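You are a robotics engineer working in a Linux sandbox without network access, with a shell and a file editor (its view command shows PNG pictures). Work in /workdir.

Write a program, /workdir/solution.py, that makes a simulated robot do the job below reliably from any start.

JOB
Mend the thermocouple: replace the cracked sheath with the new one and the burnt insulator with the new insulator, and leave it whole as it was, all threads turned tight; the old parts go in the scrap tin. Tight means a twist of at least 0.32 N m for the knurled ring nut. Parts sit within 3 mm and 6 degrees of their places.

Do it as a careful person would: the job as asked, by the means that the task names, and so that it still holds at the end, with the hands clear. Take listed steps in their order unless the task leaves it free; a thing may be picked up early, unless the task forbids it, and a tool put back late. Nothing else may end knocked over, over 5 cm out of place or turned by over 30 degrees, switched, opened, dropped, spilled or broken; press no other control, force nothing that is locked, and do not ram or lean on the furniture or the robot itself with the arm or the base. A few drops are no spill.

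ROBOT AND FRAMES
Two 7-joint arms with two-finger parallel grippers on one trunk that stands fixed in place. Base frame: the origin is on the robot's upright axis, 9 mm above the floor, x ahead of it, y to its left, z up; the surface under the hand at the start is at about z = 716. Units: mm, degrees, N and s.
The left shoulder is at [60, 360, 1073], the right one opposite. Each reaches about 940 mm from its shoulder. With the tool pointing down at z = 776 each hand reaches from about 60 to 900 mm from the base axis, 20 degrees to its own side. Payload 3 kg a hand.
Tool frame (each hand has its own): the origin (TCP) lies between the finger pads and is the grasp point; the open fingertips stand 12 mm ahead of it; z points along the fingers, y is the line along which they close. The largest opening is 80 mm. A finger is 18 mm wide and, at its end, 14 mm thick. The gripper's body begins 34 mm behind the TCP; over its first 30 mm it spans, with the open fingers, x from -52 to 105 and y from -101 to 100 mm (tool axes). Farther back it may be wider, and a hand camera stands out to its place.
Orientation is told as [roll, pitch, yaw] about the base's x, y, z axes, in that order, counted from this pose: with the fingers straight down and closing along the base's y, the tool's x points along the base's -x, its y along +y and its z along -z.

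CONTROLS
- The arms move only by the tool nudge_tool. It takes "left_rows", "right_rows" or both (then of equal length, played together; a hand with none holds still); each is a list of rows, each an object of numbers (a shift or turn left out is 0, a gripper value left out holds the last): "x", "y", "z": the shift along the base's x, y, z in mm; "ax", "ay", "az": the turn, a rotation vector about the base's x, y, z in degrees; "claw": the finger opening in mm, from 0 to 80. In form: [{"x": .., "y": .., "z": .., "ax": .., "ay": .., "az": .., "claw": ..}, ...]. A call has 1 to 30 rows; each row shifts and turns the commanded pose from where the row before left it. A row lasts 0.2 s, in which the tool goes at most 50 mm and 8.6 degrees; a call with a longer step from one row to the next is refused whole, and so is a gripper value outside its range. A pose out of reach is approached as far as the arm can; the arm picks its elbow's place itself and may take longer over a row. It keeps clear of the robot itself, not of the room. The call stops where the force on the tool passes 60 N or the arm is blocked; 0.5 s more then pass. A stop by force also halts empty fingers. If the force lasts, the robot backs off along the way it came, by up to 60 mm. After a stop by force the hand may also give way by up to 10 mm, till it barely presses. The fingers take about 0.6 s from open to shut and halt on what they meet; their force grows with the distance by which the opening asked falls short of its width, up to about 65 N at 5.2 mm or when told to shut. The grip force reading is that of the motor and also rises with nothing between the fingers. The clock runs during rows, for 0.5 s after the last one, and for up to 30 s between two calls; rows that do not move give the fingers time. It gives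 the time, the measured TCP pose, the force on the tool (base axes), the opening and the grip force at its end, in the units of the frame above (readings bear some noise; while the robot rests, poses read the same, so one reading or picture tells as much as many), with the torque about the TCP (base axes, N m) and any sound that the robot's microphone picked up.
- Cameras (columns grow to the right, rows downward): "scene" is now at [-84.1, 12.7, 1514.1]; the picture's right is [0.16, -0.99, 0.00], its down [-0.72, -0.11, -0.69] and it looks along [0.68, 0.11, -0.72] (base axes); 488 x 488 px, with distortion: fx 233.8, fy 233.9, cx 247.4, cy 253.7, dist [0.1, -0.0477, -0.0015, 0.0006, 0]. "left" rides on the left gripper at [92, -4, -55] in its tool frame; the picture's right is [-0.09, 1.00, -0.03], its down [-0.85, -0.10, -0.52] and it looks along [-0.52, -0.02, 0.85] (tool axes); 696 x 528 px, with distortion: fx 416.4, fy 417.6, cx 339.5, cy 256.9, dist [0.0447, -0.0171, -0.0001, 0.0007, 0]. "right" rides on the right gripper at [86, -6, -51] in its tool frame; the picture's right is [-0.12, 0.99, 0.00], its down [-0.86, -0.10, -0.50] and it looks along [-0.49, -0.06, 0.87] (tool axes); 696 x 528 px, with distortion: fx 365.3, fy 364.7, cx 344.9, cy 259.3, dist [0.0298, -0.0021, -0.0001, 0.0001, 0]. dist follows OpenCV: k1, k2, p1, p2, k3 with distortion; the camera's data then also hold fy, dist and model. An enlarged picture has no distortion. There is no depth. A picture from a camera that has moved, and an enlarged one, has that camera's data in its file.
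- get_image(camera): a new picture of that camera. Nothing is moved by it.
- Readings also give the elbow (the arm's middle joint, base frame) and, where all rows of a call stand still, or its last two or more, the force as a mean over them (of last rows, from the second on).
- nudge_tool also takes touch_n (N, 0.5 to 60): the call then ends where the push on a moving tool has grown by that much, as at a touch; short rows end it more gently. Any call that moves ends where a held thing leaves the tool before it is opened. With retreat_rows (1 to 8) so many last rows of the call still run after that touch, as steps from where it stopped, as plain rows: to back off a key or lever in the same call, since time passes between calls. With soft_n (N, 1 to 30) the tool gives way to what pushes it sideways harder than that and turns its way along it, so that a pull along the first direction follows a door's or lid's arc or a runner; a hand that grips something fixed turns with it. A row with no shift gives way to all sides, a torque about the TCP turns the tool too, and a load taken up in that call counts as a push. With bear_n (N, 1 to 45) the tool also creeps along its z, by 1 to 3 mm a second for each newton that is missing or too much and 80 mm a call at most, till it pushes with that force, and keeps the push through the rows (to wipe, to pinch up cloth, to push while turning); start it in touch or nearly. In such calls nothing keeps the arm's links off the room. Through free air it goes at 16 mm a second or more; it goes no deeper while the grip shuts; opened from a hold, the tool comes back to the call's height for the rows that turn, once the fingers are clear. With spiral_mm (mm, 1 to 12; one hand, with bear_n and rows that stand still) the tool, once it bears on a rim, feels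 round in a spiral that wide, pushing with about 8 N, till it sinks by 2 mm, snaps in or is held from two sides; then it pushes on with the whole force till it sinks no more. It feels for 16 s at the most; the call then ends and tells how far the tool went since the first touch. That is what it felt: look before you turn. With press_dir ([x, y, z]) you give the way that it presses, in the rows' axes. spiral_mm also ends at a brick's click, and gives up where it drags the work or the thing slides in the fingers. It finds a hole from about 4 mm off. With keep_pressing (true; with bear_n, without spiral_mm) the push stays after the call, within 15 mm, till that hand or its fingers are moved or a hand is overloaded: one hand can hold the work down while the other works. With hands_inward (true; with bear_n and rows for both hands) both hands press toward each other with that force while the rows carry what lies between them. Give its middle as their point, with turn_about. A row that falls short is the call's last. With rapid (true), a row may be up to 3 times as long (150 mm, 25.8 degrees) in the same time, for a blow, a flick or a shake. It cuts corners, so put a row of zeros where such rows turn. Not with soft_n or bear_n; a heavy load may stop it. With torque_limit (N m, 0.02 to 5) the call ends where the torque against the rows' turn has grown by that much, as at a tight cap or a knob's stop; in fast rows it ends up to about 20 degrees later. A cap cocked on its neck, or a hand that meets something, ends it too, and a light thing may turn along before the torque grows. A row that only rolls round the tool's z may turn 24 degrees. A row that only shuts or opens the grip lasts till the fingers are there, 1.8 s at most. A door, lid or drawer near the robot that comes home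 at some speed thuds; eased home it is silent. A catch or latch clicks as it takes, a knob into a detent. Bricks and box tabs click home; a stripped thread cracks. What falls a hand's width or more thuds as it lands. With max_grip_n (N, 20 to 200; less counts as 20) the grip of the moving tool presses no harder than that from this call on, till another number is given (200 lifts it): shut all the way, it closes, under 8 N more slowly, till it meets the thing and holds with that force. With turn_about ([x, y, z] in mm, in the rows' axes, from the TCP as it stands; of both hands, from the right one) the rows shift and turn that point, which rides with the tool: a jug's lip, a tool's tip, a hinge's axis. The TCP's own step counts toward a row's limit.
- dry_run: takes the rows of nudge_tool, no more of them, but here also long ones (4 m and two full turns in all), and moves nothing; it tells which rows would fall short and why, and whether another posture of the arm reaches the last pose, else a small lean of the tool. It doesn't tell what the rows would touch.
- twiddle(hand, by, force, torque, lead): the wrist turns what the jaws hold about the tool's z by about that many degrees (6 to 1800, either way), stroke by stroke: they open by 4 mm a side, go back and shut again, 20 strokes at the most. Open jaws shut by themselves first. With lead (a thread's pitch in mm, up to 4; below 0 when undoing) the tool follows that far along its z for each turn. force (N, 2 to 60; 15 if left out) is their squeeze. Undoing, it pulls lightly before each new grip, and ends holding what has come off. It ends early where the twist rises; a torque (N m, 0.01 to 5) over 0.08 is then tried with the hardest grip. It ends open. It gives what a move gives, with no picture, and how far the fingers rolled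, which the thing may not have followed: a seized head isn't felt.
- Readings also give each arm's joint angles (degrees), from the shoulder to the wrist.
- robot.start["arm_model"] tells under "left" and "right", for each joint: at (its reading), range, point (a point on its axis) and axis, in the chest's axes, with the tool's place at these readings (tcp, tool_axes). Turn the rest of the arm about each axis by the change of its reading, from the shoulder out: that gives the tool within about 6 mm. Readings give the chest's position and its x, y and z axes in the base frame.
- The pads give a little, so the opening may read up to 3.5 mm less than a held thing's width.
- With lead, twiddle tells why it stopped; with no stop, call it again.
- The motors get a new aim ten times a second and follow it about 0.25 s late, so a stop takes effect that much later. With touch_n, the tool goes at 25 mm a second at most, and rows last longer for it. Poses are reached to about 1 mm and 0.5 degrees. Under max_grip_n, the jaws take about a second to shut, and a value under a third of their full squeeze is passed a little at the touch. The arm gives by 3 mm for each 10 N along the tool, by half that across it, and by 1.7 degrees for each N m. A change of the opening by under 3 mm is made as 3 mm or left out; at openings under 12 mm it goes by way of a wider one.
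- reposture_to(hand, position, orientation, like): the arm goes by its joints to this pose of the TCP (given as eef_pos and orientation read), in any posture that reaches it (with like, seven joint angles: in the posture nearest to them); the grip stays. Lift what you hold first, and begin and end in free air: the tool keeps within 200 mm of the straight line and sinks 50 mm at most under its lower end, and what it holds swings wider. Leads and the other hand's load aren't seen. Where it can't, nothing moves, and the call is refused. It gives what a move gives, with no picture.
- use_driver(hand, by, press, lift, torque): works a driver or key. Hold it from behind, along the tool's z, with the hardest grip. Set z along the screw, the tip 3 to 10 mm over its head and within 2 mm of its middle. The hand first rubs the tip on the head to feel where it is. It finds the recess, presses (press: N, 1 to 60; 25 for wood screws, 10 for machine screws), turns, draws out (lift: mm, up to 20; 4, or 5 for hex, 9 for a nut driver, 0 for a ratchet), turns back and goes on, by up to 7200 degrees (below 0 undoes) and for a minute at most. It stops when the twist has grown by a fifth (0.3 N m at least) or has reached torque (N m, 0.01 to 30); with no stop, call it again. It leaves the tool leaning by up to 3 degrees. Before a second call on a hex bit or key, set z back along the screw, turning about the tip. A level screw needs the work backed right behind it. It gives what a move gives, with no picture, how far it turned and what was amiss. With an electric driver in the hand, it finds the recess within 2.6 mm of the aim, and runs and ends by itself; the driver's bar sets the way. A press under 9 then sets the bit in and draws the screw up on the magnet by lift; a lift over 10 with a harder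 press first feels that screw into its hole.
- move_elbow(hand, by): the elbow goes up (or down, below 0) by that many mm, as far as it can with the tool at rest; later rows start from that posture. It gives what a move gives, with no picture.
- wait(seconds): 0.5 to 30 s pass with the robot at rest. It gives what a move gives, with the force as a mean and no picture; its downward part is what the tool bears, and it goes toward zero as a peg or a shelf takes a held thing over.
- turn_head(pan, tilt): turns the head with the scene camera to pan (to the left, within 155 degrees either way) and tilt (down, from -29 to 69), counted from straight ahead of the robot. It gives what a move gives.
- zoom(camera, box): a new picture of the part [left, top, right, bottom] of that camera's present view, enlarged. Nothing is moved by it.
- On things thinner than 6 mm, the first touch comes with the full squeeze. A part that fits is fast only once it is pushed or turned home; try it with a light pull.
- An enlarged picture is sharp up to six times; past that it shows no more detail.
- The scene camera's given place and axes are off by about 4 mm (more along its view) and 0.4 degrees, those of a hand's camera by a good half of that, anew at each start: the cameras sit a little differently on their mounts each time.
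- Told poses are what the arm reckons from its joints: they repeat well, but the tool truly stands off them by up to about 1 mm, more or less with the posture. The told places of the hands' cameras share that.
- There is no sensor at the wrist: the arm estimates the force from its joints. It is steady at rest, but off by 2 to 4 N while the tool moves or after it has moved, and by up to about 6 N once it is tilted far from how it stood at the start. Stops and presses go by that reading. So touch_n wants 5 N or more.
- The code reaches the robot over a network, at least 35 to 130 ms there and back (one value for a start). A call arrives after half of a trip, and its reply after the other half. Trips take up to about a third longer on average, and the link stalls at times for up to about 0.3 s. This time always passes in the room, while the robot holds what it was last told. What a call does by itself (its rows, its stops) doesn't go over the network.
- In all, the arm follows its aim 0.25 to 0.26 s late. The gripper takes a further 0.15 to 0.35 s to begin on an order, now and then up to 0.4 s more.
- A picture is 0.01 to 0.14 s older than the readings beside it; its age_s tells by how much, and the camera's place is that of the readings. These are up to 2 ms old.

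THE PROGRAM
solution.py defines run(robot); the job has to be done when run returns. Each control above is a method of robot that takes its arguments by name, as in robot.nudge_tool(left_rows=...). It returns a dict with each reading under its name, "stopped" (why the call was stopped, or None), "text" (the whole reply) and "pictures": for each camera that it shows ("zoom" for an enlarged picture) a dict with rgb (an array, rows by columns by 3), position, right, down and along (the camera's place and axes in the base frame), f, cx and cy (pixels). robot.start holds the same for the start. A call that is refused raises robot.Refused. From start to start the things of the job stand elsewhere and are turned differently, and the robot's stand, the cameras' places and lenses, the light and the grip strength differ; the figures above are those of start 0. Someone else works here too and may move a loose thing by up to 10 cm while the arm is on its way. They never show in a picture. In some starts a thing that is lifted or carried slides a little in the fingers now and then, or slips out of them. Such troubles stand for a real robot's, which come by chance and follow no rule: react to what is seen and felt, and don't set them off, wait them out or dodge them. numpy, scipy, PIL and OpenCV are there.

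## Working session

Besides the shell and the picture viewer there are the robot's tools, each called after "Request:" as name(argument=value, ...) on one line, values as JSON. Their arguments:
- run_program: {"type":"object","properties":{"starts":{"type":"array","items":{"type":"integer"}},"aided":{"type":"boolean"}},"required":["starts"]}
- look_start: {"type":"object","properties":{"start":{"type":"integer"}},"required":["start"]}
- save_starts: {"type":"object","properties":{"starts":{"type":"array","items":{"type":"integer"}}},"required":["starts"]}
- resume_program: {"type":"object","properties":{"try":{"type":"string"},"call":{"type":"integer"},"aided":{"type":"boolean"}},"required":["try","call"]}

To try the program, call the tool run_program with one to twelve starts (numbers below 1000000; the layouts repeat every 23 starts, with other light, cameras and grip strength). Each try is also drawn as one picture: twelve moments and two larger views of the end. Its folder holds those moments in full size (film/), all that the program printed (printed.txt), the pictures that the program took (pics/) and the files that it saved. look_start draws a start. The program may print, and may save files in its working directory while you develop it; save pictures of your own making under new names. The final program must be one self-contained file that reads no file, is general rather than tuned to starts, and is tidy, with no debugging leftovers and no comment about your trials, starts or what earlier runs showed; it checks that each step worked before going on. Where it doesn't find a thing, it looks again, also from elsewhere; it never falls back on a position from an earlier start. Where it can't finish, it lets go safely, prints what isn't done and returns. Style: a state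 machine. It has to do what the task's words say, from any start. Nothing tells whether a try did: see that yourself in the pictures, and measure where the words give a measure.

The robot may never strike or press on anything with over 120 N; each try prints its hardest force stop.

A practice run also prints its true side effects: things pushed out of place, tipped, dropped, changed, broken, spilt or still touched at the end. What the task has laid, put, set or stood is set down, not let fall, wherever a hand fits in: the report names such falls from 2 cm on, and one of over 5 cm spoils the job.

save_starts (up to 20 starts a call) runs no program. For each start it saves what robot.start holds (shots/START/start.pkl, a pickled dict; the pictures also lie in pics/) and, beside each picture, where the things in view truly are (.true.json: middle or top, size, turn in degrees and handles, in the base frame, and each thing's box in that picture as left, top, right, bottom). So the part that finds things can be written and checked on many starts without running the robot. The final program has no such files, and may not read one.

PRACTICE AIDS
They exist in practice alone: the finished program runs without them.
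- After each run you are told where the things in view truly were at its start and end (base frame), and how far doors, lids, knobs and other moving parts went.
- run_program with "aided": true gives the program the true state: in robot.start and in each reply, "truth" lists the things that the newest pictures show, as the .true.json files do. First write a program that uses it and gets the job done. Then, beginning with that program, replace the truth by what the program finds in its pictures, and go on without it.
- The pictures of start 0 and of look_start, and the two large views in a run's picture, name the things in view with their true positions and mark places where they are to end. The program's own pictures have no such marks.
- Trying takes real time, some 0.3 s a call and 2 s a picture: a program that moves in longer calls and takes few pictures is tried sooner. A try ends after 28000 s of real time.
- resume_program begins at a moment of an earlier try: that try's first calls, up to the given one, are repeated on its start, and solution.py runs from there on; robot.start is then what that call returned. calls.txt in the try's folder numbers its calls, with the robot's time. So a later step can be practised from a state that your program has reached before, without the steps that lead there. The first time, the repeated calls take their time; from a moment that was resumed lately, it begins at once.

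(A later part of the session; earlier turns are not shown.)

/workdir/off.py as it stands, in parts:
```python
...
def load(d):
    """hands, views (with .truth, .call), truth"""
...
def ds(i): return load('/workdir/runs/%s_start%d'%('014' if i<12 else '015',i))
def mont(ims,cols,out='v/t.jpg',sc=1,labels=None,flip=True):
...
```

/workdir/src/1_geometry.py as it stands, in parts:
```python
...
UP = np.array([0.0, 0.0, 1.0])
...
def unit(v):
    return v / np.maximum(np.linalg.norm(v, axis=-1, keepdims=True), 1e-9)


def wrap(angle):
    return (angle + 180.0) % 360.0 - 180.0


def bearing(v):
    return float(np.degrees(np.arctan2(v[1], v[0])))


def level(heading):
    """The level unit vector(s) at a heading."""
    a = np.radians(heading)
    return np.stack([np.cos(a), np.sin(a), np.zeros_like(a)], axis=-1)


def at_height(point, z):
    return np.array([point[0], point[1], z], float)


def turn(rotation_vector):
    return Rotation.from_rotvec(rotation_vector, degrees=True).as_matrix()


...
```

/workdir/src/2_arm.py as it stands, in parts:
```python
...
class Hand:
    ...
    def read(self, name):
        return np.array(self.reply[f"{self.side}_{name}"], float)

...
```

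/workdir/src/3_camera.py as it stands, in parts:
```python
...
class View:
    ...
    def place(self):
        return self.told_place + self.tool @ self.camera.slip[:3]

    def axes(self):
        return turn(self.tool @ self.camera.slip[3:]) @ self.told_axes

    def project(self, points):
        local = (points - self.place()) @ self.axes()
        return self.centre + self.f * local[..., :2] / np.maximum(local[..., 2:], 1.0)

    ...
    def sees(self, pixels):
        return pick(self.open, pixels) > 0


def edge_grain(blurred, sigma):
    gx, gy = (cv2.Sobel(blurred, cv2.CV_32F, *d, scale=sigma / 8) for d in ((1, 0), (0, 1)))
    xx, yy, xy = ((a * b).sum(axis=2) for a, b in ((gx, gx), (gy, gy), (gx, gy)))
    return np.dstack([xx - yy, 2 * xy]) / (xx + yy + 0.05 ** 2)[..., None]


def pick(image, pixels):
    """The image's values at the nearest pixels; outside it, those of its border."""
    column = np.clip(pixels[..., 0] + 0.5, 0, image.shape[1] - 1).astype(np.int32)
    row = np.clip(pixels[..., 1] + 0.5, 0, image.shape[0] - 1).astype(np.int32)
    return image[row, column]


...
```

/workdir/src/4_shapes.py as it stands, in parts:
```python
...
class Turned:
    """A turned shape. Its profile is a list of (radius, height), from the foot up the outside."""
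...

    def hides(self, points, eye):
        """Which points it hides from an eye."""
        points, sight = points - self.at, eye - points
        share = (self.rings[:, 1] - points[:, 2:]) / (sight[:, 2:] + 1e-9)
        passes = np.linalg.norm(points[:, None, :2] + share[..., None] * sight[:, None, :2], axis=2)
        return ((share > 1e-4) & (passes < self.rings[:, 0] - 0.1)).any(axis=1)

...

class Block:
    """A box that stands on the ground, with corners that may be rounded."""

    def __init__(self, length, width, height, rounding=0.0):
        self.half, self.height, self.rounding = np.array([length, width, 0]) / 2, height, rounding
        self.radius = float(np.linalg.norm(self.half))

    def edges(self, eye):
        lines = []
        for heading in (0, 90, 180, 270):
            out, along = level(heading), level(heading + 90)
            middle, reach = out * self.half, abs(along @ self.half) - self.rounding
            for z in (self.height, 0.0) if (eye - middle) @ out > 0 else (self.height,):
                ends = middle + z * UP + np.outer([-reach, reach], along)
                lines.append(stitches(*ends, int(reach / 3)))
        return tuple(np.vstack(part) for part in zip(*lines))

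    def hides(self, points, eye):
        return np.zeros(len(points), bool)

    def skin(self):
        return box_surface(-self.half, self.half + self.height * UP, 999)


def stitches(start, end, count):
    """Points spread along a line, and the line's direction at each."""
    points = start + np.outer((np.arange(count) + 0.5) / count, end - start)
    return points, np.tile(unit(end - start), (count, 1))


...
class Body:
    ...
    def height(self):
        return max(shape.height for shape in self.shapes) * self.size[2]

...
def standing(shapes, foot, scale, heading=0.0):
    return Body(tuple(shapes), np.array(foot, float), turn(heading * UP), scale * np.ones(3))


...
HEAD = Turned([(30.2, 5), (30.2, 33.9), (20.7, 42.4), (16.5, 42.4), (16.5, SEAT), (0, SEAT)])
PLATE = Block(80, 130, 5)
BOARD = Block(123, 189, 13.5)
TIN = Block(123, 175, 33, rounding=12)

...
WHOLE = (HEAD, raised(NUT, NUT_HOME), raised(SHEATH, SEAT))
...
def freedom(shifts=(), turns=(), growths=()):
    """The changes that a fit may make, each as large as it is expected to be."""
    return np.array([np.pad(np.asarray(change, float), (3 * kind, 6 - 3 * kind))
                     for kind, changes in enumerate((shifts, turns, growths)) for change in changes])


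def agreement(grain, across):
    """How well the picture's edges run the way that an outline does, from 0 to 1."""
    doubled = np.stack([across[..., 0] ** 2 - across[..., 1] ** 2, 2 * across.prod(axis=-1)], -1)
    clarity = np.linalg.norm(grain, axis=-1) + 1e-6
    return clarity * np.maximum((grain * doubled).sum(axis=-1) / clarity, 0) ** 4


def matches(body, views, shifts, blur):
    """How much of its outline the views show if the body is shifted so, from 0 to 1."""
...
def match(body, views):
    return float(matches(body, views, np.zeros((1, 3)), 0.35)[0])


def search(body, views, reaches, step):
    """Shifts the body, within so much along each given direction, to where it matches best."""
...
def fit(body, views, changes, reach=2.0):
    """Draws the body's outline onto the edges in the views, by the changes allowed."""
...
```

View /workdir/v/t.jpg

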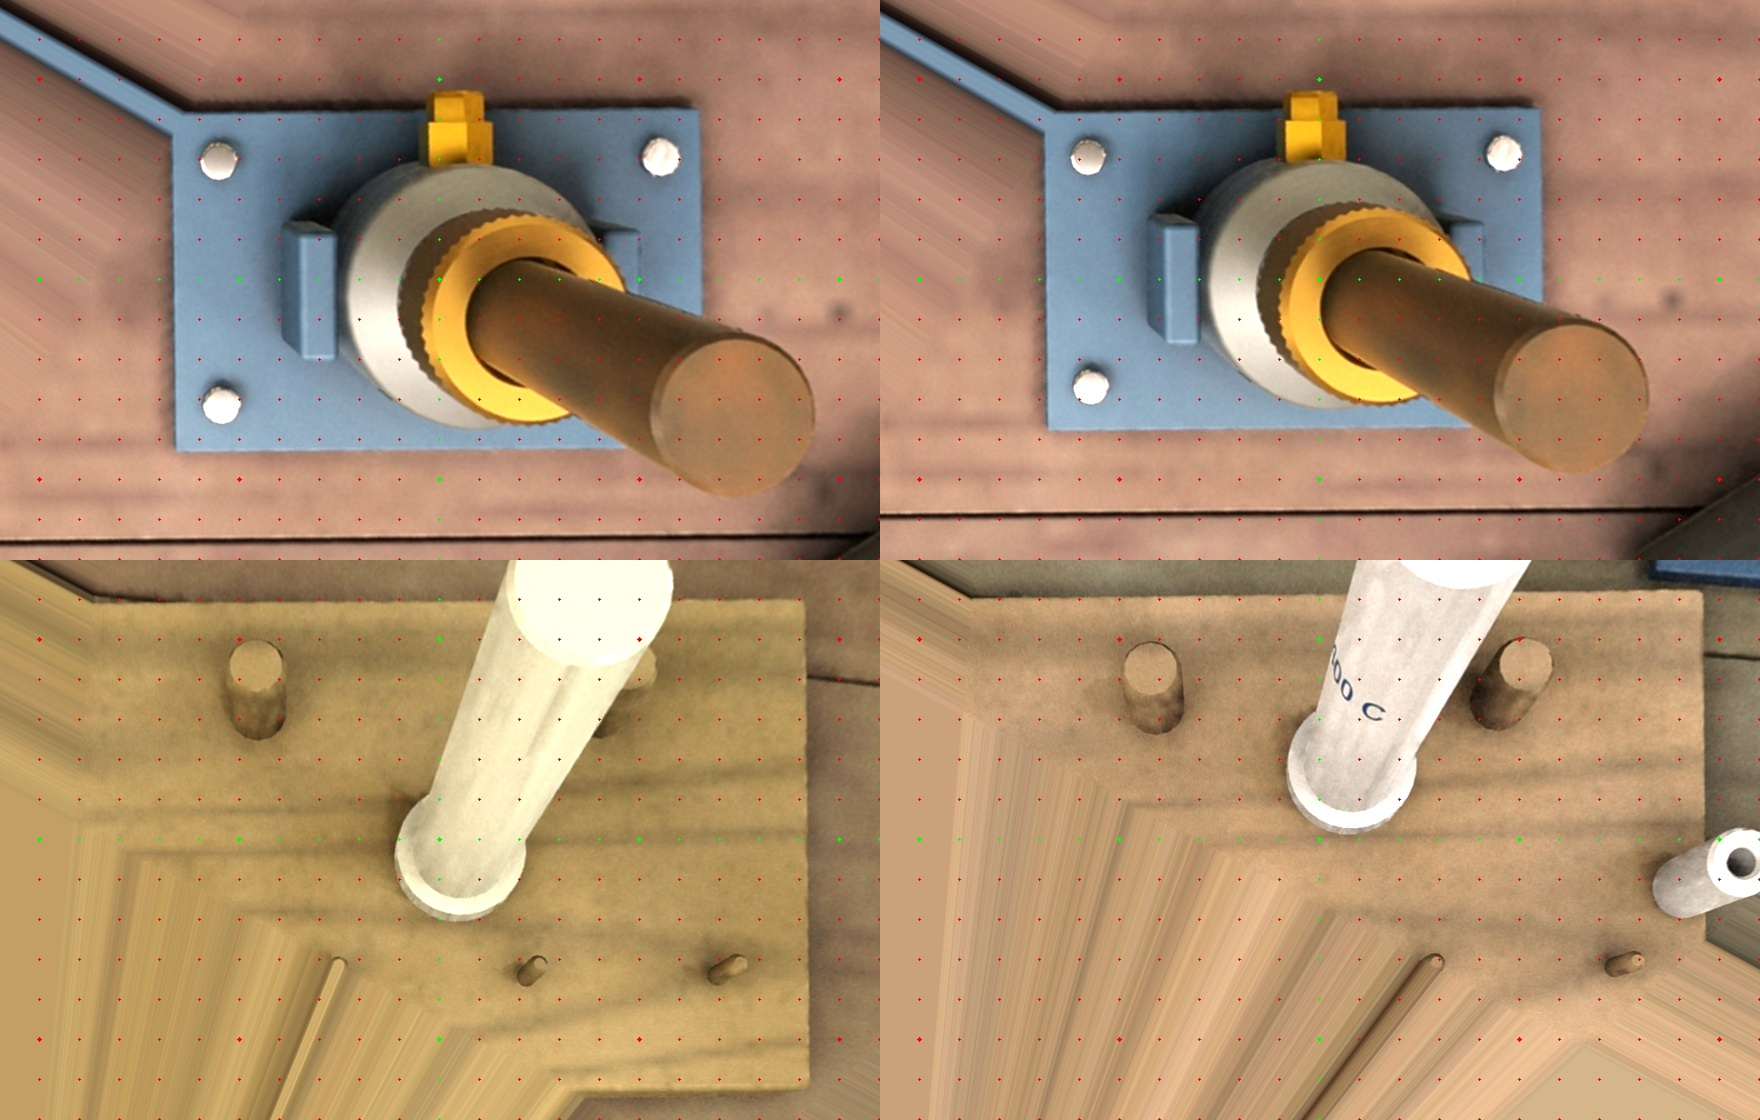

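```bash
cd /workdir
cat > /tmp/a.py <<'EOF'
from off import *
for i in range(23):
    H,V,T=ds(i); tz=T['scrap tin']['foot_top_z'][0]; N=at_height(T['knurled ring nut']['centre'],tz)
    v=min(V[:6],key=lambda v:abs(v.pad[1]-N[1]-60))
    g=np.stack(np.meshgrid(np.arange(600,900,5),np.arange(-400,600,5),[tz]),-1).reshape(-1,3)
    def med(P):
        px=v.project(P); t=np.median(pick(v.tone,px)[v.sees(px)],axis=0); return t
    t0=med(g); f=lambda t:'%5.2f %5.2f %5.2f |'%(t[2],t[2]-t[0],t[2]-t[1])
    d=np.random.uniform(-1,1,(300,3))*[1,1,0]
    print('%2d'%i,f(t0),*[f(med(P)-t0) for P in(N+d*[35,60,0],at_height(T['scrap tin']['centre'],tz+20)+45*d,at_height(T['peg board']['centre'],tz+13)+45*d,np.array(T['sheath']['centre'])+d*6,np.array(T['insulator']['centre'])+d*5)])
EOF
./py /tmp/a.py 2>/dev/null
```

```text
 0  4.34 -0.17 -0.06 |  0.01  0.43  0.09 |  0.26  0.27  0.11 |  0.08 -0.30 -0.24 |  0.68  0.12  0.04 |  0.36  0.07  0.01 |
 1  4.14 -0.26 -0.13 | -0.07  0.56  0.13 |  0.09  0.28  0.10 | -0.12 -0.26 -0.24 |  0.60  0.13  0.01 |  0.47  0.15  0.02 |
 2  4.37 -0.26 -0.19 |  0.03  0.56  0.34 |  0.33  0.30  0.22 |  0.10 -0.20 -0.11 |  0.71  0.16  0.13 |  0.69  0.15  0.13 |
 3  4.51 -0.33 -0.13 |  0.12  0.63  0.20 |  0.18  0.25  0.06 | -0.03 -0.23 -0.25 |  0.75  0.13  0.01 |  0.60  0.13  0.01 |
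 4  4.34 -0.40 -0.29 | -0.06  0.53  0.24 |  0.28  0.38  0.23 | -0.07 -0.16 -0.11 |  0.59  0.20  0.13 |  0.60  0.20  0.12 |
 5  4.34 -0.33 -0.19 |  0.05  0.66  0.31 |  0.26  0.40  0.24 |  0.09 -0.08 -0.05 |  0.99  0.27  0.17 | -0.54 -0.32 -0.12 |
 6  4.30 -0.36 -0.16 |  0.05  0.35  0.06 |  0.13  0.35  0.14 |  0.00 -0.21 -0.19 |  0.55  0.13  0.01 |  0.68  0.18  0.05 |
 7  4.29 -0.38 -0.30 | -0.21  0.38  0.18 |  0.49  0.40  0.29 |  0.10 -0.12 -0.02 |  0.79  0.24  0.20 |  0.03  0.21  0.16 |
 8  4.42 -0.31 -0.14 | -0.06  0.51  0.11 |  0.27  0.33  0.15 | -0.08 -0.17 -0.15 |  0.61  0.18  0.08 |  0.47  0.18  0.07 |
 9  4.49 -0.18 -0.14 |  0.02  0.51  0.17 |  0.40  0.34  0.20 |  0.03 -0.19 -0.14 |  0.73  0.18  0.09 |  0.41  0.15  0.08 |
10  4.44 -0.27 -0.18 |  0.00  0.39  0.14 |  0.38  0.28  0.17 |  0.04 -0.14 -0.09 |  0.74  0.16  0.09 |  0.73  0.20  0.13 |
11  4.37 -0.17 -0.07 |  0.14  0.51  0.24 |  0.32  0.27  0.15 |  0.15 -0.22 -0.17 |  0.84  0.12  0.07 |  0.66  0.12  0.08 |
12  4.53 -0.14 -0.07 |  0.05  0.66  0.30 |  0.20  0.39  0.20 | -0.02 -0.22 -0.17 |  0.58  0.19  0.08 |  0.33  0.14  0.05 |
13  4.62 -0.26 -0.11 |  0.10  0.47  0.17 |  0.42  0.28  0.19 |  0.01 -0.17 -0.11 |  0.75  0.16  0.11 |  0.67  0.17  0.13 |
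14  4.25 -0.22 -0.16 |  0.03  0.51  0.25 |  0.38  0.29  0.11 |  0.07 -0.24 -0.25 |  0.74  0.14  0.01 |  0.88  0.20  0.05 |
15  4.43 -0.23 -0.20 |  0.12  0.64  0.32 |  0.22  0.24  0.13 |  0.07 -0.17 -0.10 |  0.76  0.13  0.08 |  0.56  0.13  0.08 |
16  4.64 -0.22 -0.05 |  0.03  0.53  0.25 |  0.28  0.30  0.12 | -0.08 -0.31 -0.28 |  0.60  0.09  0.00 |  0.59  0.14  0.03 |
17  4.28 -0.35 -0.32 |  0.11  0.62  0.42 |  0.57  0.44  0.34 |  0.14 -0.08  0.02 |  0.70  0.34  0.26 |  0.53  0.35  0.27 |
18  4.23 -0.36 -0.24 |  0.08  0.65  0.42 |  0.21  0.38  0.23 |  0.11 -0.11 -0.09 |  0.77  0.25  0.16 |  0.83  0.27  0.17 |
19  4.30 -0.21 -0.18 |  0.25  0.77  0.34 |  0.30  0.48  0.28 |  0.10 -0.14 -0.13 |  0.77  0.31  0.18 | -0.59 -0.27 -0.09 |
20  4.52 -0.22 -0.10 | -0.01  0.51  0.14 |  0.22  0.28  0.16 |  0.01 -0.24 -0.19 |  0.73  0.12  0.06 |  0.64  0.13  0.05 |
21  4.42 -0.36 -0.16 | -0.09  0.45  0.12 |  0.31  0.37  0.16 |  0.04 -0.15 -0.15 |  0.69  0.22  0.09 |  0.54  0.21  0.10 |
22  4.29 -0.25 -0.10 |  0.07  0.57  0.23 |  0.33  0.35  0.13 |  0.08 -0.14 -0.16 |  0.73  0.20  0.06 |  0.68  0.22  0.07 |
```

```bash
cd /workdir && cat > /tmp/a.py <<'EOF'
from off import *
import json
ims=[]
for i in (0,6,9,11):
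    H,V,T=ds(i); L=T['leaflet']; p=pickle.load(open(f'shots/{i}/start.pkl','rb'))['pictures']['scene']
    K=np.array([[p['f'],0,p['cx']],[0,p['fy'],p['cy']],[0,0,1]]); A=np.column_stack([p[a] for a in('right','down','along')])
    im=cv2.resize(p['rgb'],None,fx=5,fy=5,interpolation=cv2.INTER_CUBIC)
    O=at_height(L['centre'],L['foot_top_z'][0]); w,d,h=L['size']; a=level(L['yaw']+90); e=level(L['yaw'])
    def pr(P): return (cv2.projectPoints(((P-p['position'])@A)[None],np.zeros(3),np.zeros(3),K,np.array(p['dist'],float))[0].ravel()+.5)*5
    for sg in(1,-1):
        for P,c in((O-a*d/2,(255,0,0)),(O+a*d/2,(0,255,0)),(O+h*UP,(0,0,255)),(O+a*d/4+h*UP,(255,0,255)),(O+a*d/2+h*UP,(255,255,0))):
            cv2.circle(im,tuple(int(x) for x in pr(P+sg*e*w/2)),5,c,-1)
    ims.append(cv2.getRectSubPix(im,(700,500),tuple(pr(O+h/2*UP))))
mont(ims,2,flip=False)
EOF
./py /tmp/a.py
```

```text
(no output)
```

View /workdir/v/t.jpg

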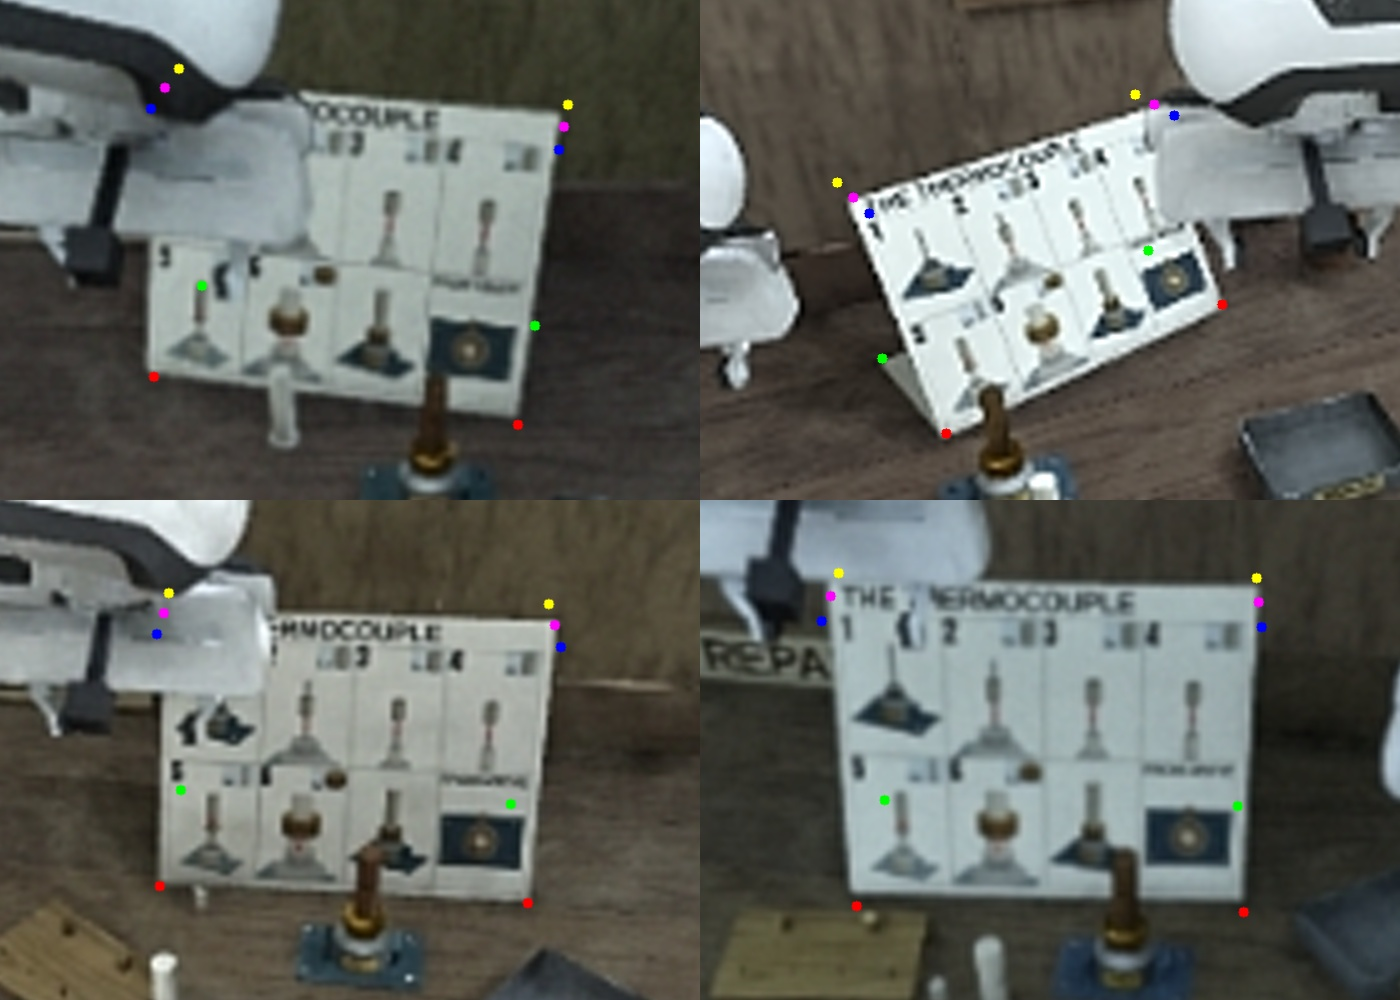

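```bash
cd /workdir && python - <<'EOF'
s=open('src/4_shapes.py').read()
s=s.replace('''PLATE = Block(80, 130, 5)
BOARD = Block(123, 189, 13.5)
''','''CLAMPS = Turned([(47, 0), (47, 29), (0, 29)])  # the room that the head's clamps and gland take
PLATE = Block(85, 132, 5)
BOARD = Block(123, 189, 13.5)
PEGS = (*(Turned([(7.5, 13.5), (6.5, 30), (0, 30)], (31, y)) for y in (-43, 43)),
        *(Turned([(3, 13.5), (3, 23.5), (0, 23.5)], (-34, y)) for y in (-70, -23, 23, 70)))
''')
open('src/4_shapes.py','w').write(s)
EOF
cat > src/5_survey.py <<'EOF'


# ----------------------------------------------------------------------------- survey

CELL = 2.0  # the bench is charted from above in cells of this size, x as columns and y as rows
CHART_CORNER = np.array([300.0, -760.0])
CHART_SIZE = (480, 860)
CHART = np.stack(np.meshgrid(*map(np.arange, CHART_SIZE)), axis=-1) * CELL + CHART_CORNER


def cells(points):
    return (points[..., :2] - CHART_CORNER) / CELL


def smooth(chart, mm):
    return cv2.GaussianBlur(chart.astype(np.float32), (0, 0), mm / CELL)


def peaks(chart, count, apart):
    """The places of a chart's highest values."""
    chart = chart.copy()
    for _ in range(count):
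        _, top, _, cell = cv2.minMaxLoc(chart)
        if top <= 0:
            return
        yield CHART_CORNER + CELL * np.array(cell)
        cv2.circle(chart, cell, int(apart / CELL), 0, -1)


def from_above(view, image, z):
    """An image of the view's, laid out on the chart as if all that it shows were at height z."""
    lens = np.array([[view.f, 0, view.centre[0]], [0, view.f, view.centre[1]], [0, 0, 1]])
    plane = np.column_stack([[CELL, 0, 0], [0, CELL, 0], at_height(CHART_CORNER, z) - view.place()])
    return cv2.warpPerspective(image, lens @ view.axes().T @ plane, CHART_SIZE,
                               flags=cv2.INTER_LINEAR | cv2.WARP_INVERSE_MAP)


def ramp(value, low, high):
    return np.clip((value - low) / (high - low), 0, 1)


def blue(tint):
    return tint[..., 2] - tint[..., 0]


def white(tint):
    return ramp(np.minimum(tint[..., 2], tint[..., 0] + 0.15), 0.25, 0.55)


class Survey:
    """Finds things in wide views. A tint is a tone less that of the bench's wood."""

    def __init__(self, views, floor):
        self.views, self.floor = views, floor
        self.tints = [view.tone - self._wood(view) for view in views]

    def _wood(self, view):
        middle = (np.abs(CHART - [730, 100]) < [150, 500]).all(axis=2)
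        shown = middle & (from_above(view, view.open, self.floor) > 0)
        if not shown.any():
            return np.median(view.tone, axis=(0, 1))
        return np.median(from_above(view, view.tone, self.floor)[shown], axis=0)

    def chart(self, height, cue):
        """A cue of the tint at a height over the bench, as the mean of the views."""
        total, weight = 0.0, 1e-3
        for view, tint in zip(self.views, self.tints):
            shown = from_above(view, view.open.astype(np.float32), self.floor + height)
            value = from_above(view, cue(tint).astype(np.float32), self.floor + height)
            total, weight = total + (value.T * shown.T).T, weight + shown
        return (total.T / weight.T).T

    def showing(self, point):
        """The three nearest views that show a point."""
        views = [view for view in self.views if view.sees(view.project(point))]
        return sorted(views, key=lambda view: np.linalg.norm(view.place() - point))[:3]

    def thermocouple(self):
        best = None, 0.3
        for spot in peaks(smooth(self.chart(5, blue), 14), 3, 120):
            body = standing(WHOLE, at_height(spot, self.floor), 1.04)
            views = self.showing(body.middle)
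            if len(views) > 1:
                body, _ = search(body, views, np.diag([45, 66, 30]), 3)
                body = fit(body, views, freedom(4 * np.eye(3), growths=[0.04 * np.ones(3)]), 3)
                best = max(best, (body, match(body, views)), key=lambda found: found[1])
        return best[0]

    def leaflet(self):
        """The two ends of the foot of the leaflet, a large white sheet at the back."""
        sheet = self.chart(3, white) * (CHART[..., 0] > 650)
        _, labels, stats, _ = cv2.connectedComponentsWithStats((sheet > 0.6).astype(np.uint8))
        if len(stats) < 2 or stats[1:, cv2.CC_STAT_AREA].max() * CELL ** 2 < 8000:
            return None
        sheet = labels == 1 + stats[1:, cv2.CC_STAT_AREA].argmax()
        rows = np.flatnonzero(sheet.any(axis=1))
        front = CHART[rows, sheet[rows].argmax(axis=1)]
        normals = level(np.arange(-45.0, 45.1))[:, :2]
        depth = normals @ front.T
        in_line = np.abs(depth[:, :, None] - depth[:, None]) < 3.5
        line = front[in_line.reshape(-1, len(front))[in_line.sum(axis=2).argmax()]]
        slope, base = np.polyfit(line[:, 1], line[:, 0], 1)
        return np.array([[base + slope * y, y, self.floor] for y in line[[0, -1], 1]])

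    def rectangle(self, height, widths, lengths, likely):
        """The middle, heading, width and length of the clearest rectangle at a height."""
        grain = edge_grain(smooth(self.chart(height, lambda tint: tint), 1.6), 2.5)
        stroke, lines = 0.4 * min(widths) / CELL, {}
        middles, best = CHART[likely], (0.0,)
        for heading in range(-90, 90, 3):
            kernel = np.zeros((65, 65), np.float32)
            ends = np.round(32 + np.outer([-stroke, stroke], level(heading + 90)[:2])).astype(int)
            cv2.line(kernel, *map(tuple, ends), 1.0)
            lines[heading] = cv2.filter2D(agreement(grain, level(heading)[:2].astype(np.float32)),
                                          -1, kernel / kernel.sum())

        def sides(heading, spans):
            out = np.outer(spans, level(heading)[:2] / 2)[:, None]
            line = lines[(heading + 90) % 180 - 90]
            both = pick(line, cells(middles + out)) * pick(line, cells(middles - out))
            return both.max(axis=0), np.take(spans, both.argmax(axis=0))

        for heading in lines if len(middles) else ():
            (long, width), (short, length) = sides(heading, widths), sides(heading + 90, lengths)
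            k = (long * short).argmax()
            best = max(best, ((long[k] * short[k]) ** 0.25, middles[k], heading, width[k], length[k]),
                       key=lambda found: found[0])
        return best

    def block(self, shape, size, spread, likely):
        """Finds a box whose size is known within a share."""
        shares = np.arange(1 - spread, 1 + spread + 1e-6, 0.0125)
        widths, lengths = np.outer(2 * shape.half[:2] * size[:2], shares)
        score, *found = self.rectangle(shape.height * size[2], widths, lengths, likely)
        if score < 0.25:
            return None
        middle, heading, width, length = found
        size = np.array([*(np.array([width, length]) / 2 / shape.half[:2]), size[2]])
        self.last_score = score
        return standing([shape], at_height(middle, self.floor), size, heading)

    def plate(self, head):
        near = np.linalg.norm(CHART - head.foot[:2], axis=2) < 6
        plate = self.block(PLATE, head.size, 0.0125, near)
        return plate and replace(plate, foot=head.foot, size=head.size)

    def board(self, scale):
        wooden = smooth(self.chart(13, lambda tint: tint[..., 0] - 0.7 * tint[..., 2]), 20) > 0.02
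        board = self.block(BOARD, scale * np.ones(3), 0.025, wooden)
        if not board:
            return None
        views = self.showing(board.middle)
        board = fit(replace(board, size=scale * np.ones(3)), views, ON_BENCH, 3)
        ways = [replace(board, shapes=PEGS, axes=turn(a * UP) @ board.axes) for a in (0, 180)]
        self.ways = [search(pegs, views, 3 * np.eye(3)[:2], 1)[1] for pegs in ways]
        pegs = max(ways, key=lambda way: search(way, views, 3 * np.eye(3)[:2], 1)[1])
        return replace(pegs, shapes=(BOARD, *PEGS))

    def tin(self):
        steely = smooth(self.chart(20, blue) > 0.12, 20) > 0.7
        return self.block(TIN, np.ones(3), 0.15, steely)


ON_BENCH = freedom(3 * np.eye(3)[:2], [3 * UP])
EOF
cat > /tmp/a.py <<'EOF'
from off import *
ims=[]
for i in range(int(sys.argv[1]),23,2):
    H,V,T=ds(i); tz=T['scrap tin']['foot_top_z'][0]; N=at_height(T['knurled ring nut']['centre'],tz); s=T['peg board']['size'][0]/189
    t0=time.time(); S=Survey(V[:6],720); h=S.thermocouple(); o='%2d head %s %.2f %.2f'%(i,(h.foot-N).round(),h.size[0]-s,match(h,S.showing(h.middle)))
    S=Survey(V[:6],tz); h=standing(WHOLE,N,s); l=S.leaflet(); L=T['leaflet']; a=level(L['yaw']+90); e=level(L['yaw']); d=l-L['centre']
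    o+=' leaf %s %s'%((d@a+L['size'][1]/2).round(),(abs(d@e)-L['size'][0]/2).round())
    for n,f,t in(('plate',lambda:S.plate(h),T['knurled ring nut']),('board',lambda:S.board(s),T['peg board']),('tin',S.tin,T['scrap tin'])):
        b=f()
        if not b: o+=' NO '+n; continue
        o+=' %s %.2f %s %.0f'%(n,S.last_score,(b.foot-t['centre'])[:2].round(),wrap(bearing(b.axes[:,0])-t['yaw']-90))
        if n=='board': o+=' %s'%np.array(S.ways)
        if n=='tin': o+=' %s'%(b.size[:2]*[123,175]-t['size'][1::-1]).round()
    print(o,'%.1fs'%(time.time()-t0))
EOF
export OMP_NUM_THREADS=1; ./py /tmp/a.py 0 > /tmp/o0 & ./py /tmp/a.py 1 >/tmp/o1; wait; sort -n /tmp/o0 /tmp/o1
```

```text
 0 head [-1. -1.  1.] -0.00 0.61 leaf [4. 2.] [-1. -0.] plate 0.57 [0. 0.] -1 board 0.95 [-1.  0.] -0 [0.28 0.05] tin 0.92 [1. 1.] 2 [-5. -4.] 14.7s
 1 head [-4.  4.  6.] -0.01 0.56 leaf [3. 4.] [-6. -1.] plate 0.66 [0. 0.] 0 board 0.83 [0. 1.] -0 [0.26 0.07] tin 0.93 [-1.  4.] 1 [-4. -3.] 12.3s
 2 head [-1. -1.  7.] -0.03 0.52 leaf [8. 7.] [-2. -2.] plate 0.70 [0. 0.] 1 board 0.88 [ 3. -2.] 0 [0.3  0.05] tin 0.85 [-2.  4.] -1 [-9. -6.] 16.3s
 3 head [2. 0. 1.] -0.01 0.60 leaf [5. 7.] [-1.  0.] plate 0.66 [0. 0.] 2 board 0.86 [ 2. -1.] 1 [0.28 0.05] tin 0.95 [6. 0.] 0 [-4. -5.] 12.3s
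 4 head [2. 1. 2.] -0.02 0.63 leaf [6. 9.] [-0. -1.] plate 0.67 [0. 0.] 0 board 0.79 [0. 1.] 1 [0.28 0.07] tin 0.88 [1. 2.] -1 [-8. -0.] 15.7s
 5 head [-2.  2.  2.] -0.01 0.66 leaf [4. 3.] [-3.  4.] plate 0.73 [0. 0.] -1 board 0.88 [-3.  2.] 0 [0.28 0.05] tin 0.86 [1. 0.] 2 [-3. -0.] 24.0s
 6 head [-3. -0.  4.] -0.01 0.42 leaf [-4.  0.] [-1. -4.] plate 0.54 [0. 0.] -1 board 0.94 [ 1. -3.] 0 [0.28 0.04] tin 0.86 [-21.  -2.] 1 [11. -4.] 14.9s
 7 head [-4. -4.  2.] -0.03 0.57 leaf [0. 5.] [ 4. -8.] plate 0.67 [0. 0.] 1 board 0.94 [ 3. -1.] 0 [0.24 0.05] tin 0.91 [-5.  1.] 177 [-4. -4.] 15.4s
 8 head [2. 3. 4.] -0.02 0.56 leaf [10. 12.] [  -4. -178.] plate 0.59 [0. 0.] -1 board 0.90 [1. 1.] -1 [0.17 0.05] tin 0.92 [4. 5.] 3 [-3. -3.] 14.1s
 9 head [-3. -3. -5.] -0.00 0.52 leaf [148.   3.] [ 28. -36.] plate 0.60 [0. 0.] 0 board 0.89 [ 2. -3.] 0 [0.34 0.05] tin 0.89 [-3.  0.] -1 [-7.  1.] 15.5s
10 head [-1. -2. -4.] -0.01 0.49 leaf [10.  5.] [-113.   -2.] plate 0.68 [0. 0.] -4 board 0.82 [ 1. -3.] 1 [0.34 0.08] tin 0.91 [-15.   1.] 0 [ 6. -7.] 14.7s
11 head [-2. -3.  1.] 0.01 0.37 leaf [3. 3.] [ 0. -1.] plate 0.67 [0. 0.] 2 board 0.94 [ 1. -2.] 0 [0.24 0.06] tin 0.86 [ 2. -1.] 0 [ 2. -7.] 14.1s
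12 head [-3. -1.  4.] -0.01 0.60 leaf [5. 4.] [-2. -6.] plate 0.78 [0. 0.] 0 board 0.93 [-3. -2.] -0 [0.31 0.04] tin 0.89 [-10.   2.] 0 [22. -3.] 13.2s
13 head [ 2. -3.  3.] -0.01 0.56 leaf [2. 8.] [ 1. -2.] plate 0.57 [0. 0.] -2 board 0.83 [ 3. -1.] 0 [0.27 0.05] tin 0.81 [-6.  2.] 1 [-2. -2.] 13.5s
14 head [-2. -2.  5.] -0.01 0.49 leaf [2. 3.] [ 2. -3.] plate 0.77 [0. 0.] -1 board 0.92 [-1. -2.] -0 [0.3  0.06] tin 0.94 [-3.  2.] 1 [-3. -5.] 14.9s
15 head [ 1. -2.  6.] -0.01 0.52 leaf [ 6. 10.] [-2. -1.] plate 0.61 [0. 0.] -1 board 0.94 [ 3. -2.] 1 [0.31 0.04] tin 0.91 [3. 2.] -1 [-1. -5.] 13.0s
16 head [-1. -2.  3.] -0.01 0.62 leaf [3. 1.] [ 2. -1.] plate 0.59 [0. 0.] -1 board 0.90 [ 0. -3.] 0 [0.32 0.05] tin 0.95 [0. 0.] 2 [-4. -3.] 15.5s
17 head [ 2. -1. -1.] -0.01 0.63 leaf [6. 4.] [ 4. -4.] plate 0.66 [0. 0.] 1 board 0.94 [ 0. -2.] -1 [0.37 0.05] tin 0.92 [-5. -2.] -1 [12. -4.] 22.6s
18 head [-5. -0.  4.] -0.02 0.52 leaf [-1. -1.] [-7. -2.] plate 0.64 [0. 0.] -1 board 0.91 [-3. -3.] -1 [0.32 0.04] tin 0.86 [0. 1.] 2 [-3. -7.] 17.7s
19 head [-0. -0.  2.] -0.01 0.60 leaf [3. 7.] [-1.  1.] plate 0.73 [0. 0.] -2 board 0.93 [ 0. -1.] -0 [0.28 0.07] tin 0.93 [ 3. -1.] 0 [-2. -3.] 16.6s
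20 head [-0. -2. -0.] -0.02 0.63 leaf [6. 1.] [-138.   -4.] plate 0.63 [0. 0.] 1 board 0.88 [-3. -4.] 1 [0.25 0.06] tin 0.88 [1. 0.] -1 [ 0. -3.] 12.8s
21 head [-2. -1. -1.] 0.01 0.42 leaf [4. 2.] [ 1. -2.] plate 0.64 [0. 0.] 0 board 0.87 [-3.  1.] 0 [0.24 0.05] tin 0.84 [0. 1.] 0 [-1. -5.] 18.6s
22 head [-0. -1.  2.] -0.00 0.57 leaf [5. 4.] [-2. -1.] plate 0.65 [0. 0.] -2 board 0.91 [-0. -0.] -0 [0.25 0.04] tin 0.91 [7. 2.] 1 [-15.  -3.] 17.4s
```

```bash
cd /workdir && python - <<'EOF'
s=open('src/5_survey.py').read()
a=s.index('    def leaflet(self)')
s=s[:a]+'''    def leaflet(self):
        """The two ends of the foot of the leaflet, a large white sheet at the back."""
        sheet = (self.chart(0, white) > 0.45) & (CHART[..., 0] > 650)
        sheet = cv2.morphologyEx(sheet.astype(np.uint8), cv2.MORPH_CLOSE, np.ones((15, 1)))
        _, labels, stats, _ = cv2.connectedComponentsWithStats(sheet)
        if len(stats) < 2 or stats[1:, cv2.CC_STAT_AREA].max() * CELL ** 2 < 8000:
            return None
        sheet = labels == 1 + stats[1:, cv2.CC_STAT_AREA].argmax()
        rows = np.flatnonzero(sheet.any(axis=1))[::2]
        front = CHART[rows, sheet[rows].argmax(axis=1)]
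        apart = front[:, None] - front
        in_line = np.abs(np.moveaxis(apart @ level(np.arange(-45.0, 46))[:, :2].T, 2, 0)) < 3.5
        in_line &= np.linalg.norm(apart, axis=2) < LEAFLET_WIDTH / 2
        line = front[in_line.reshape(-1, len(front))[in_line.sum(axis=2).argmax()]]
        slope, base = np.polyfit(line[:, 1], line[:, 0], 1)
        ends = np.array([[base + slope * y - 4, y, self.floor] for y in line[[0, -1], 1]])
        unseen = max(LEAFLET_WIDTH - np.linalg.norm(ends[1] - ends[0]), 10)
        return ends + np.outer([-unseen, unseen], unit(ends[1] - ends[0]))

    def block(self, shape, size, spread, spots, reach=44):
        """Finds a box, whose size is known within a share, within reach of one of the spots."""
        shares = np.arange(1 - spread, 1 + spread + 1e-6, 0.0125)
        widths, lengths = np.outer(2 * shape.half[:2] * size[:2], shares)
        grain = edge_grain(smooth(self.chart(shape.height * size[2], np.asarray), 1.6), 2.5)
        score, *found = max((rectangle(grain, spot, reach, widths, lengths) for spot in spots),
                            key=lambda found: found[0], default=[0])
        if score < 0.45:
            return None
        middle, heading, spans = found
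        size = np.append(spans / (2 * shape.half[:2]), size[2])
        self.last_score = score
        return standing([shape], at_height(middle, self.floor), size, heading)

    def plate(self, head):
        ways = [standing([PLATE], head.foot, head.size, heading) for heading in range(-90, 90, 3)]
        views = self.showing(head.foot)
        return max(ways, key=lambda way: matches(way, views, np.zeros((1, 3)), 1.5)[0])

    def board(self, scale):
        wooden = smooth(self.chart(13, lambda tint: ramp(yellow(tint), 0, 0.15)), 30)
        board = self.block(BOARD, scale * np.ones(3), 0.025, peaks(wooden, 5, 110))
        if not board:
            return None
        views = self.showing(board.middle)
        board = fit(replace(board, size=scale * np.ones(3)), views, ON_BENCH, 3)
        ways = [replace(board, shapes=PEGS, axes=turn(a * UP) @ board.axes) for a in (0, 180)]
        pegs = max(ways, key=lambda way: search(way, views, 3 * FLAT, 1)[1])
        return replace(pegs, shapes=(BOARD, *PEGS))

    def tin(self):
        steely = smooth(self.chart(20, lambda tint: ramp(blue(tint), 0.1, 0.25)), 30)
        tin = self.block(TIN, np.ones(3), 0.15, peaks(steely - smooth(steely, 70), 5, 110))
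        if not tin:
            return None
        views = self.showing(tin.middle)
        tin, _ = max((search(replace(tin, size=np.array([*size, 1])), views, 22 * FLAT, 2)
                      for size in itertools.product((0.91, 0.97, 1.03), repeat=2)),
                     key=lambda found: found[1])
        return fit(tin, views, np.vstack([ON_BENCH, freedom(growths=0.04 * np.eye(3))]), 3)


def rectangle(grain, spot, reach, widths, lengths):
    """The clearest rectangle near a spot on the chart: score, middle, heading and sides."""
    corner = np.round(cells(spot)) - 90
    grain = cv2.warpAffine(grain, np.column_stack([np.eye(2), -corner]), (181, 181))
    ticks = np.arange(-reach, reach + 1, CELL) / CELL
    middles = 90 + np.stack(np.meshgrid(ticks, ticks), axis=-1).reshape(-1, 2).astype(np.float32)
    lines, best = {}, (0.0,)
    for heading in range(-90, 90, 3):
        stroke = np.zeros((65, 65), np.float32)
        ends = 32 + np.outer([-0.4, 0.4], min(widths) / CELL * level(heading + 90)[:2])
        cv2.line(stroke, *map(tuple, np.round(ends).astype(int)), 1.0)
        lines[heading] = cv2.filter2D(agreement(grain, level(heading)[:2].astype(np.float32)),
                                      -1, stroke / stroke.sum())

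    def opposite_sides(heading, spans):
        out = np.outer(spans, level(heading)[:2] / (2 * CELL)).astype(np.float32)[:, None]
        line = lines[(heading + 90) % 180 - 90]
        both = np.abs(pick(line, middles + out) * pick(line, middles - out))
        return both.max(axis=0), spans[both.argmax(axis=0)]

    for heading in lines:
        scores, spans = zip(opposite_sides(heading, widths), opposite_sides(heading + 90, lengths))
        scores = np.prod(scores, axis=0) ** 0.25
        if scores.max() > best[0]:
            k = scores.argmax()
            best = scores[k], CHART_CORNER + CELL * (corner + middles[k]), heading, np.array(spans)[:, k]
    return best
'''
s=s.replace('''def white(tint)''','''def yellow(tint):
    return tint[..., 0] - 0.7 * tint[..., 2]


def white(tint)''')
s=s.replace('''

def cells(''','''FLAT = np.eye(3)[:2]
ON_BENCH = freedom(3 * FLAT, [3 * UP])
LEAFLET_WIDTH = 440.0


def cells(''',1)
s=s.replace('''            total, weight = total + (value.T * shown.T).T, weight + shown
        return (total.T / weight.T).T''','''            total, weight = total + np.atleast_3d(value) * shown[..., None], weight + shown
        return np.squeeze(total / weight[..., None])''')
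s=s.replace('''    return cv2.GaussianBlur(chart.astype(np.float32), (0, 0), mm / CELL)''','''    return cv2.GaussianBlur(chart.astype(np.float32), (0, 0), mm / CELL)''')
open('src/5_survey.py','w').write(s)
s=open('src/4_shapes.py').read()
a=s.index('class Block'); b=s.index('    def hides(self, points, eye):\n        return np.zeros')
s=s[:a]+'''class Block:
    """A box that stands on the ground. With a wall's thickness, it is an open, rounded tin."""

    def __init__(self, width, length, height, wall=0.0):
        self.half, self.height, self.wall = np.array([width, length, 0]) / 2, height, wall
        self.radius = float(np.linalg.norm(self.half))

    def edges(self, eye):
        lines = []
        for heading in (0, 90, 180, 270):
            out, along = level(heading), level(heading + 90)
            middle, reach = out * self.half, abs(along @ self.half) - 4 * self.wall
            offsets = [self.height * UP]
            if (eye - middle) @ out > 0:
                offsets.append(0 * UP)
            if self.wall:
                offsets.append(self.height * UP - self.wall * out)
            lines += [stitches(*middle + offset + np.outer([-reach, reach], along), int(reach / 3))
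                      for offset in offsets]
        return tuple(np.vstack(part) for part in zip(*lines))

'''+s[b:]
s=s.replace("rounding=12","wall=3.5")
s=s.replace('''    doubled = np.stack([across[..., 0] ** 2 - across[..., 1] ** 2, 2 * across.prod(axis=-1)], -1)
    clarity = np.linalg.norm(grain, axis=-1) + 1e-6
    return clarity * np.maximum((grain * doubled).sum(axis=-1) / clarity, 0) ** 4''','''    (a, b), (x, y) = np.moveaxis(grain, -1, 0), across.T
    clarity = np.sqrt(a * a + b * b) + 1e-6
    parallel = np.maximum(a * (x * x - y * y) + b * (2 * x * y), 0) / clarity
    return clarity * np.square(np.square(parallel))''')
open('src/4_shapes.py','w').write(s)
s=open('src/3_camera.py').read()
s=s.replace("    return image[row, column]","    return image.reshape(-1, *image.shape[2:]).take(row * image.shape[1] + column, axis=0)")
open('src/3_camera.py','w').write(s)
EOF
sed -i "s/S.last_score,/getattr(S,'last_score',0),/; s/if n=='board': o+=.*/pass/; s/(b.size\[:2\]\*\[123,175\]-t\['size'\]\[1::-1\])/(b.size*[123,175,33]-np.array(t['size'])[[1,0,2]])/" /tmp/a.py; cp /tmp/a.py t_survey.py
export OMP_NUM_THREADS=1; ./py /tmp/a.py 0 > /tmp/o0 & ./py /tmp/a.py 1 >/tmp/o1; wait; sort -n /tmp/o0 /tmp/o1 | cut -c1-3,33-
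```

```text
 0  leaf [2. 0.] [31. 31.] plate 0.00 [0. 0.] -1 board 0.95 [-1.  0.] -0 tin 0.92 [ 0. -3.] 1 [ 1.  5. -1.] 4.1s
 1  leaf [1. 3.] [47. 52.] plate 0.00 [0. 0.] 0 board 0.83 [0. 1.] -0 tin 0.93 [-1.  4.] -0 [-2. -3.  3.] 4.1s
 2  leaf [4. 5.] [20. 14.] plate 0.00 [0. 0.] 1 board 0.88 [ 3. -2.] 0 tin 0.85 [0. 0.] -0 [-4. -1.  2.] 4.0s
 3 af [3. 7.] [44. 49.] plate 0.00 [0. 0.] -1 board 0.86 [ 2. -1.] 1 tin 0.95 [3. 0.] 0 [ 1.  2. -2.] 4.0s
 4 af [4. 7.] [24. 22.] plate 0.00 [0. 0.] 0 board 0.79 [0. 1.] 1 tin 0.88 [1. 3.] -0 [-1. -1.  1.] 3.7s
 5  leaf [2. 2.] [ 3. 13.] plate 0.00 [0. 0.] -1 board 0.88 [-3.  2.] 0 tin 0.86 [2. 2.] 1 [ 1. -3.  0.] 3.7s
 6  leaf [-6. -1.] [46. 47.] plate 0.00 [0. 0.] -1 board 0.94 [ 1. -3.] 0 tin 0.86 [-6.  1.] -0 [-3. -3.  2.] 3.8s
 7  leaf [-3.  4.] [56. 45.] plate 0.00 [0. 0.] -2 board 0.94 [ 3. -1.] 0 tin 0.91 [-3. -3.] 179 [3. 1. 0.] 3.6s
 8 af [9. 9.] [16. 13.] plate 0.00 [0. 0.] -1 board 0.90 [1. 1.] -1 tin 0.92 [1. 5.] 2 [-2.  3.  2.] 3.7s
 9  leaf [3. 6.] [38. 27.] plate 0.00 [0. 0.] -6 board 0.89 [ 2. -3.] 0 tin 0.89 [-2. -2.] -0 [ 1.  3. -3.] 3.8s
10  leaf [10.  4.] [28. 21.] plate 0.00 [0. 0.] -4 board 0.82 [ 1. -3.] 1 tin 0.91 [-7. -1.] -0 [-3. -0. -0.] 3.7s
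11 leaf [-4.  2.] [35. 39.] plate 0.00 [0. 0.] -1 board 0.94 [ 1. -2.] 0 tin 0.86 [-2. -2.] -1 [ 2.  2. -3.] 3.9s
12  leaf [3. 1.] [47. 47.] plate 0.00 [0. 0.] 0 board 0.93 [-3. -2.] -0 tin 0.89 [-1. -0.] -0 [1. 0. 1.] 3.9s
13  leaf [-0.  5.] [41. 30.] plate 0.00 [0. 0.] -2 board 0.83 [ 3. -1.] 0 tin 0.81 [ 0. -3.] 1 [-3. -2.  2.] 3.8s
14  leaf [-2.  1.] [11.  3.] plate 0.00 [0. 0.] -1 board 0.92 [-1. -2.] -0 tin 0.94 [-1. -2.] -0 [ 3.  0. -3.] 4.0s
15  leaf [3. 9.] [27. 33.] plate 0.00 [0. 0.] -1 board 0.94 [ 3. -2.] 1 tin 0.91 [ 3. -1.] 0 [-1.  0.  0.] 4.0s
16  leaf [ 2. -1.] [34. 32.] plate 0.00 [0. 0.] -1 board 0.90 [ 0. -3.] 0 tin 0.95 [-1.  0.] 0 [ 0. -4.  2.] 3.9s
17  leaf [6. 1.] [45. 36.] plate 0.00 [0. 0.] 1 board 0.94 [ 0. -2.] -1 tin 0.92 [ 1. -2.] -0 [ 1.  1. -0.] 4.0s
18  leaf [-3. -3.] [4. 9.] plate 0.00 [0. 0.] 2 board 0.91 [-3. -3.] -1 tin 0.86 [-2.  3.] 0 [-2. -2. -0.] 3.9s
19  leaf [2. 3.] [13.  5.] plate 0.00 [0. 0.] 1 board 0.93 [ 0. -1.] -0 tin 0.93 [-0. -1.] -0 [ 0.  2. -1.] 3.6s
20  leaf [3. 0.] [51. 45.] plate 0.00 [0. 0.] -2 board 0.88 [-3. -4.] 1 tin 0.88 [-2. -2.] -0 [0. 0. 2.] 3.9s
21 leaf [ 2. -2.] [ 9. 10.] plate 0.00 [0. 0.] 0 board 0.87 [-3.  1.] 0 tin 0.84 [ 3. -0.] -0 [-2. -3. -1.] 3.7s
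22  leaf [3. 2.] [  9. -10.] plate 0.00 [0. 0.] 1 board 0.91 [-0. -0.] -0 tin 0.91 [ 2. -0.] -0 [ 4.  5. -4.] 3.9s
```

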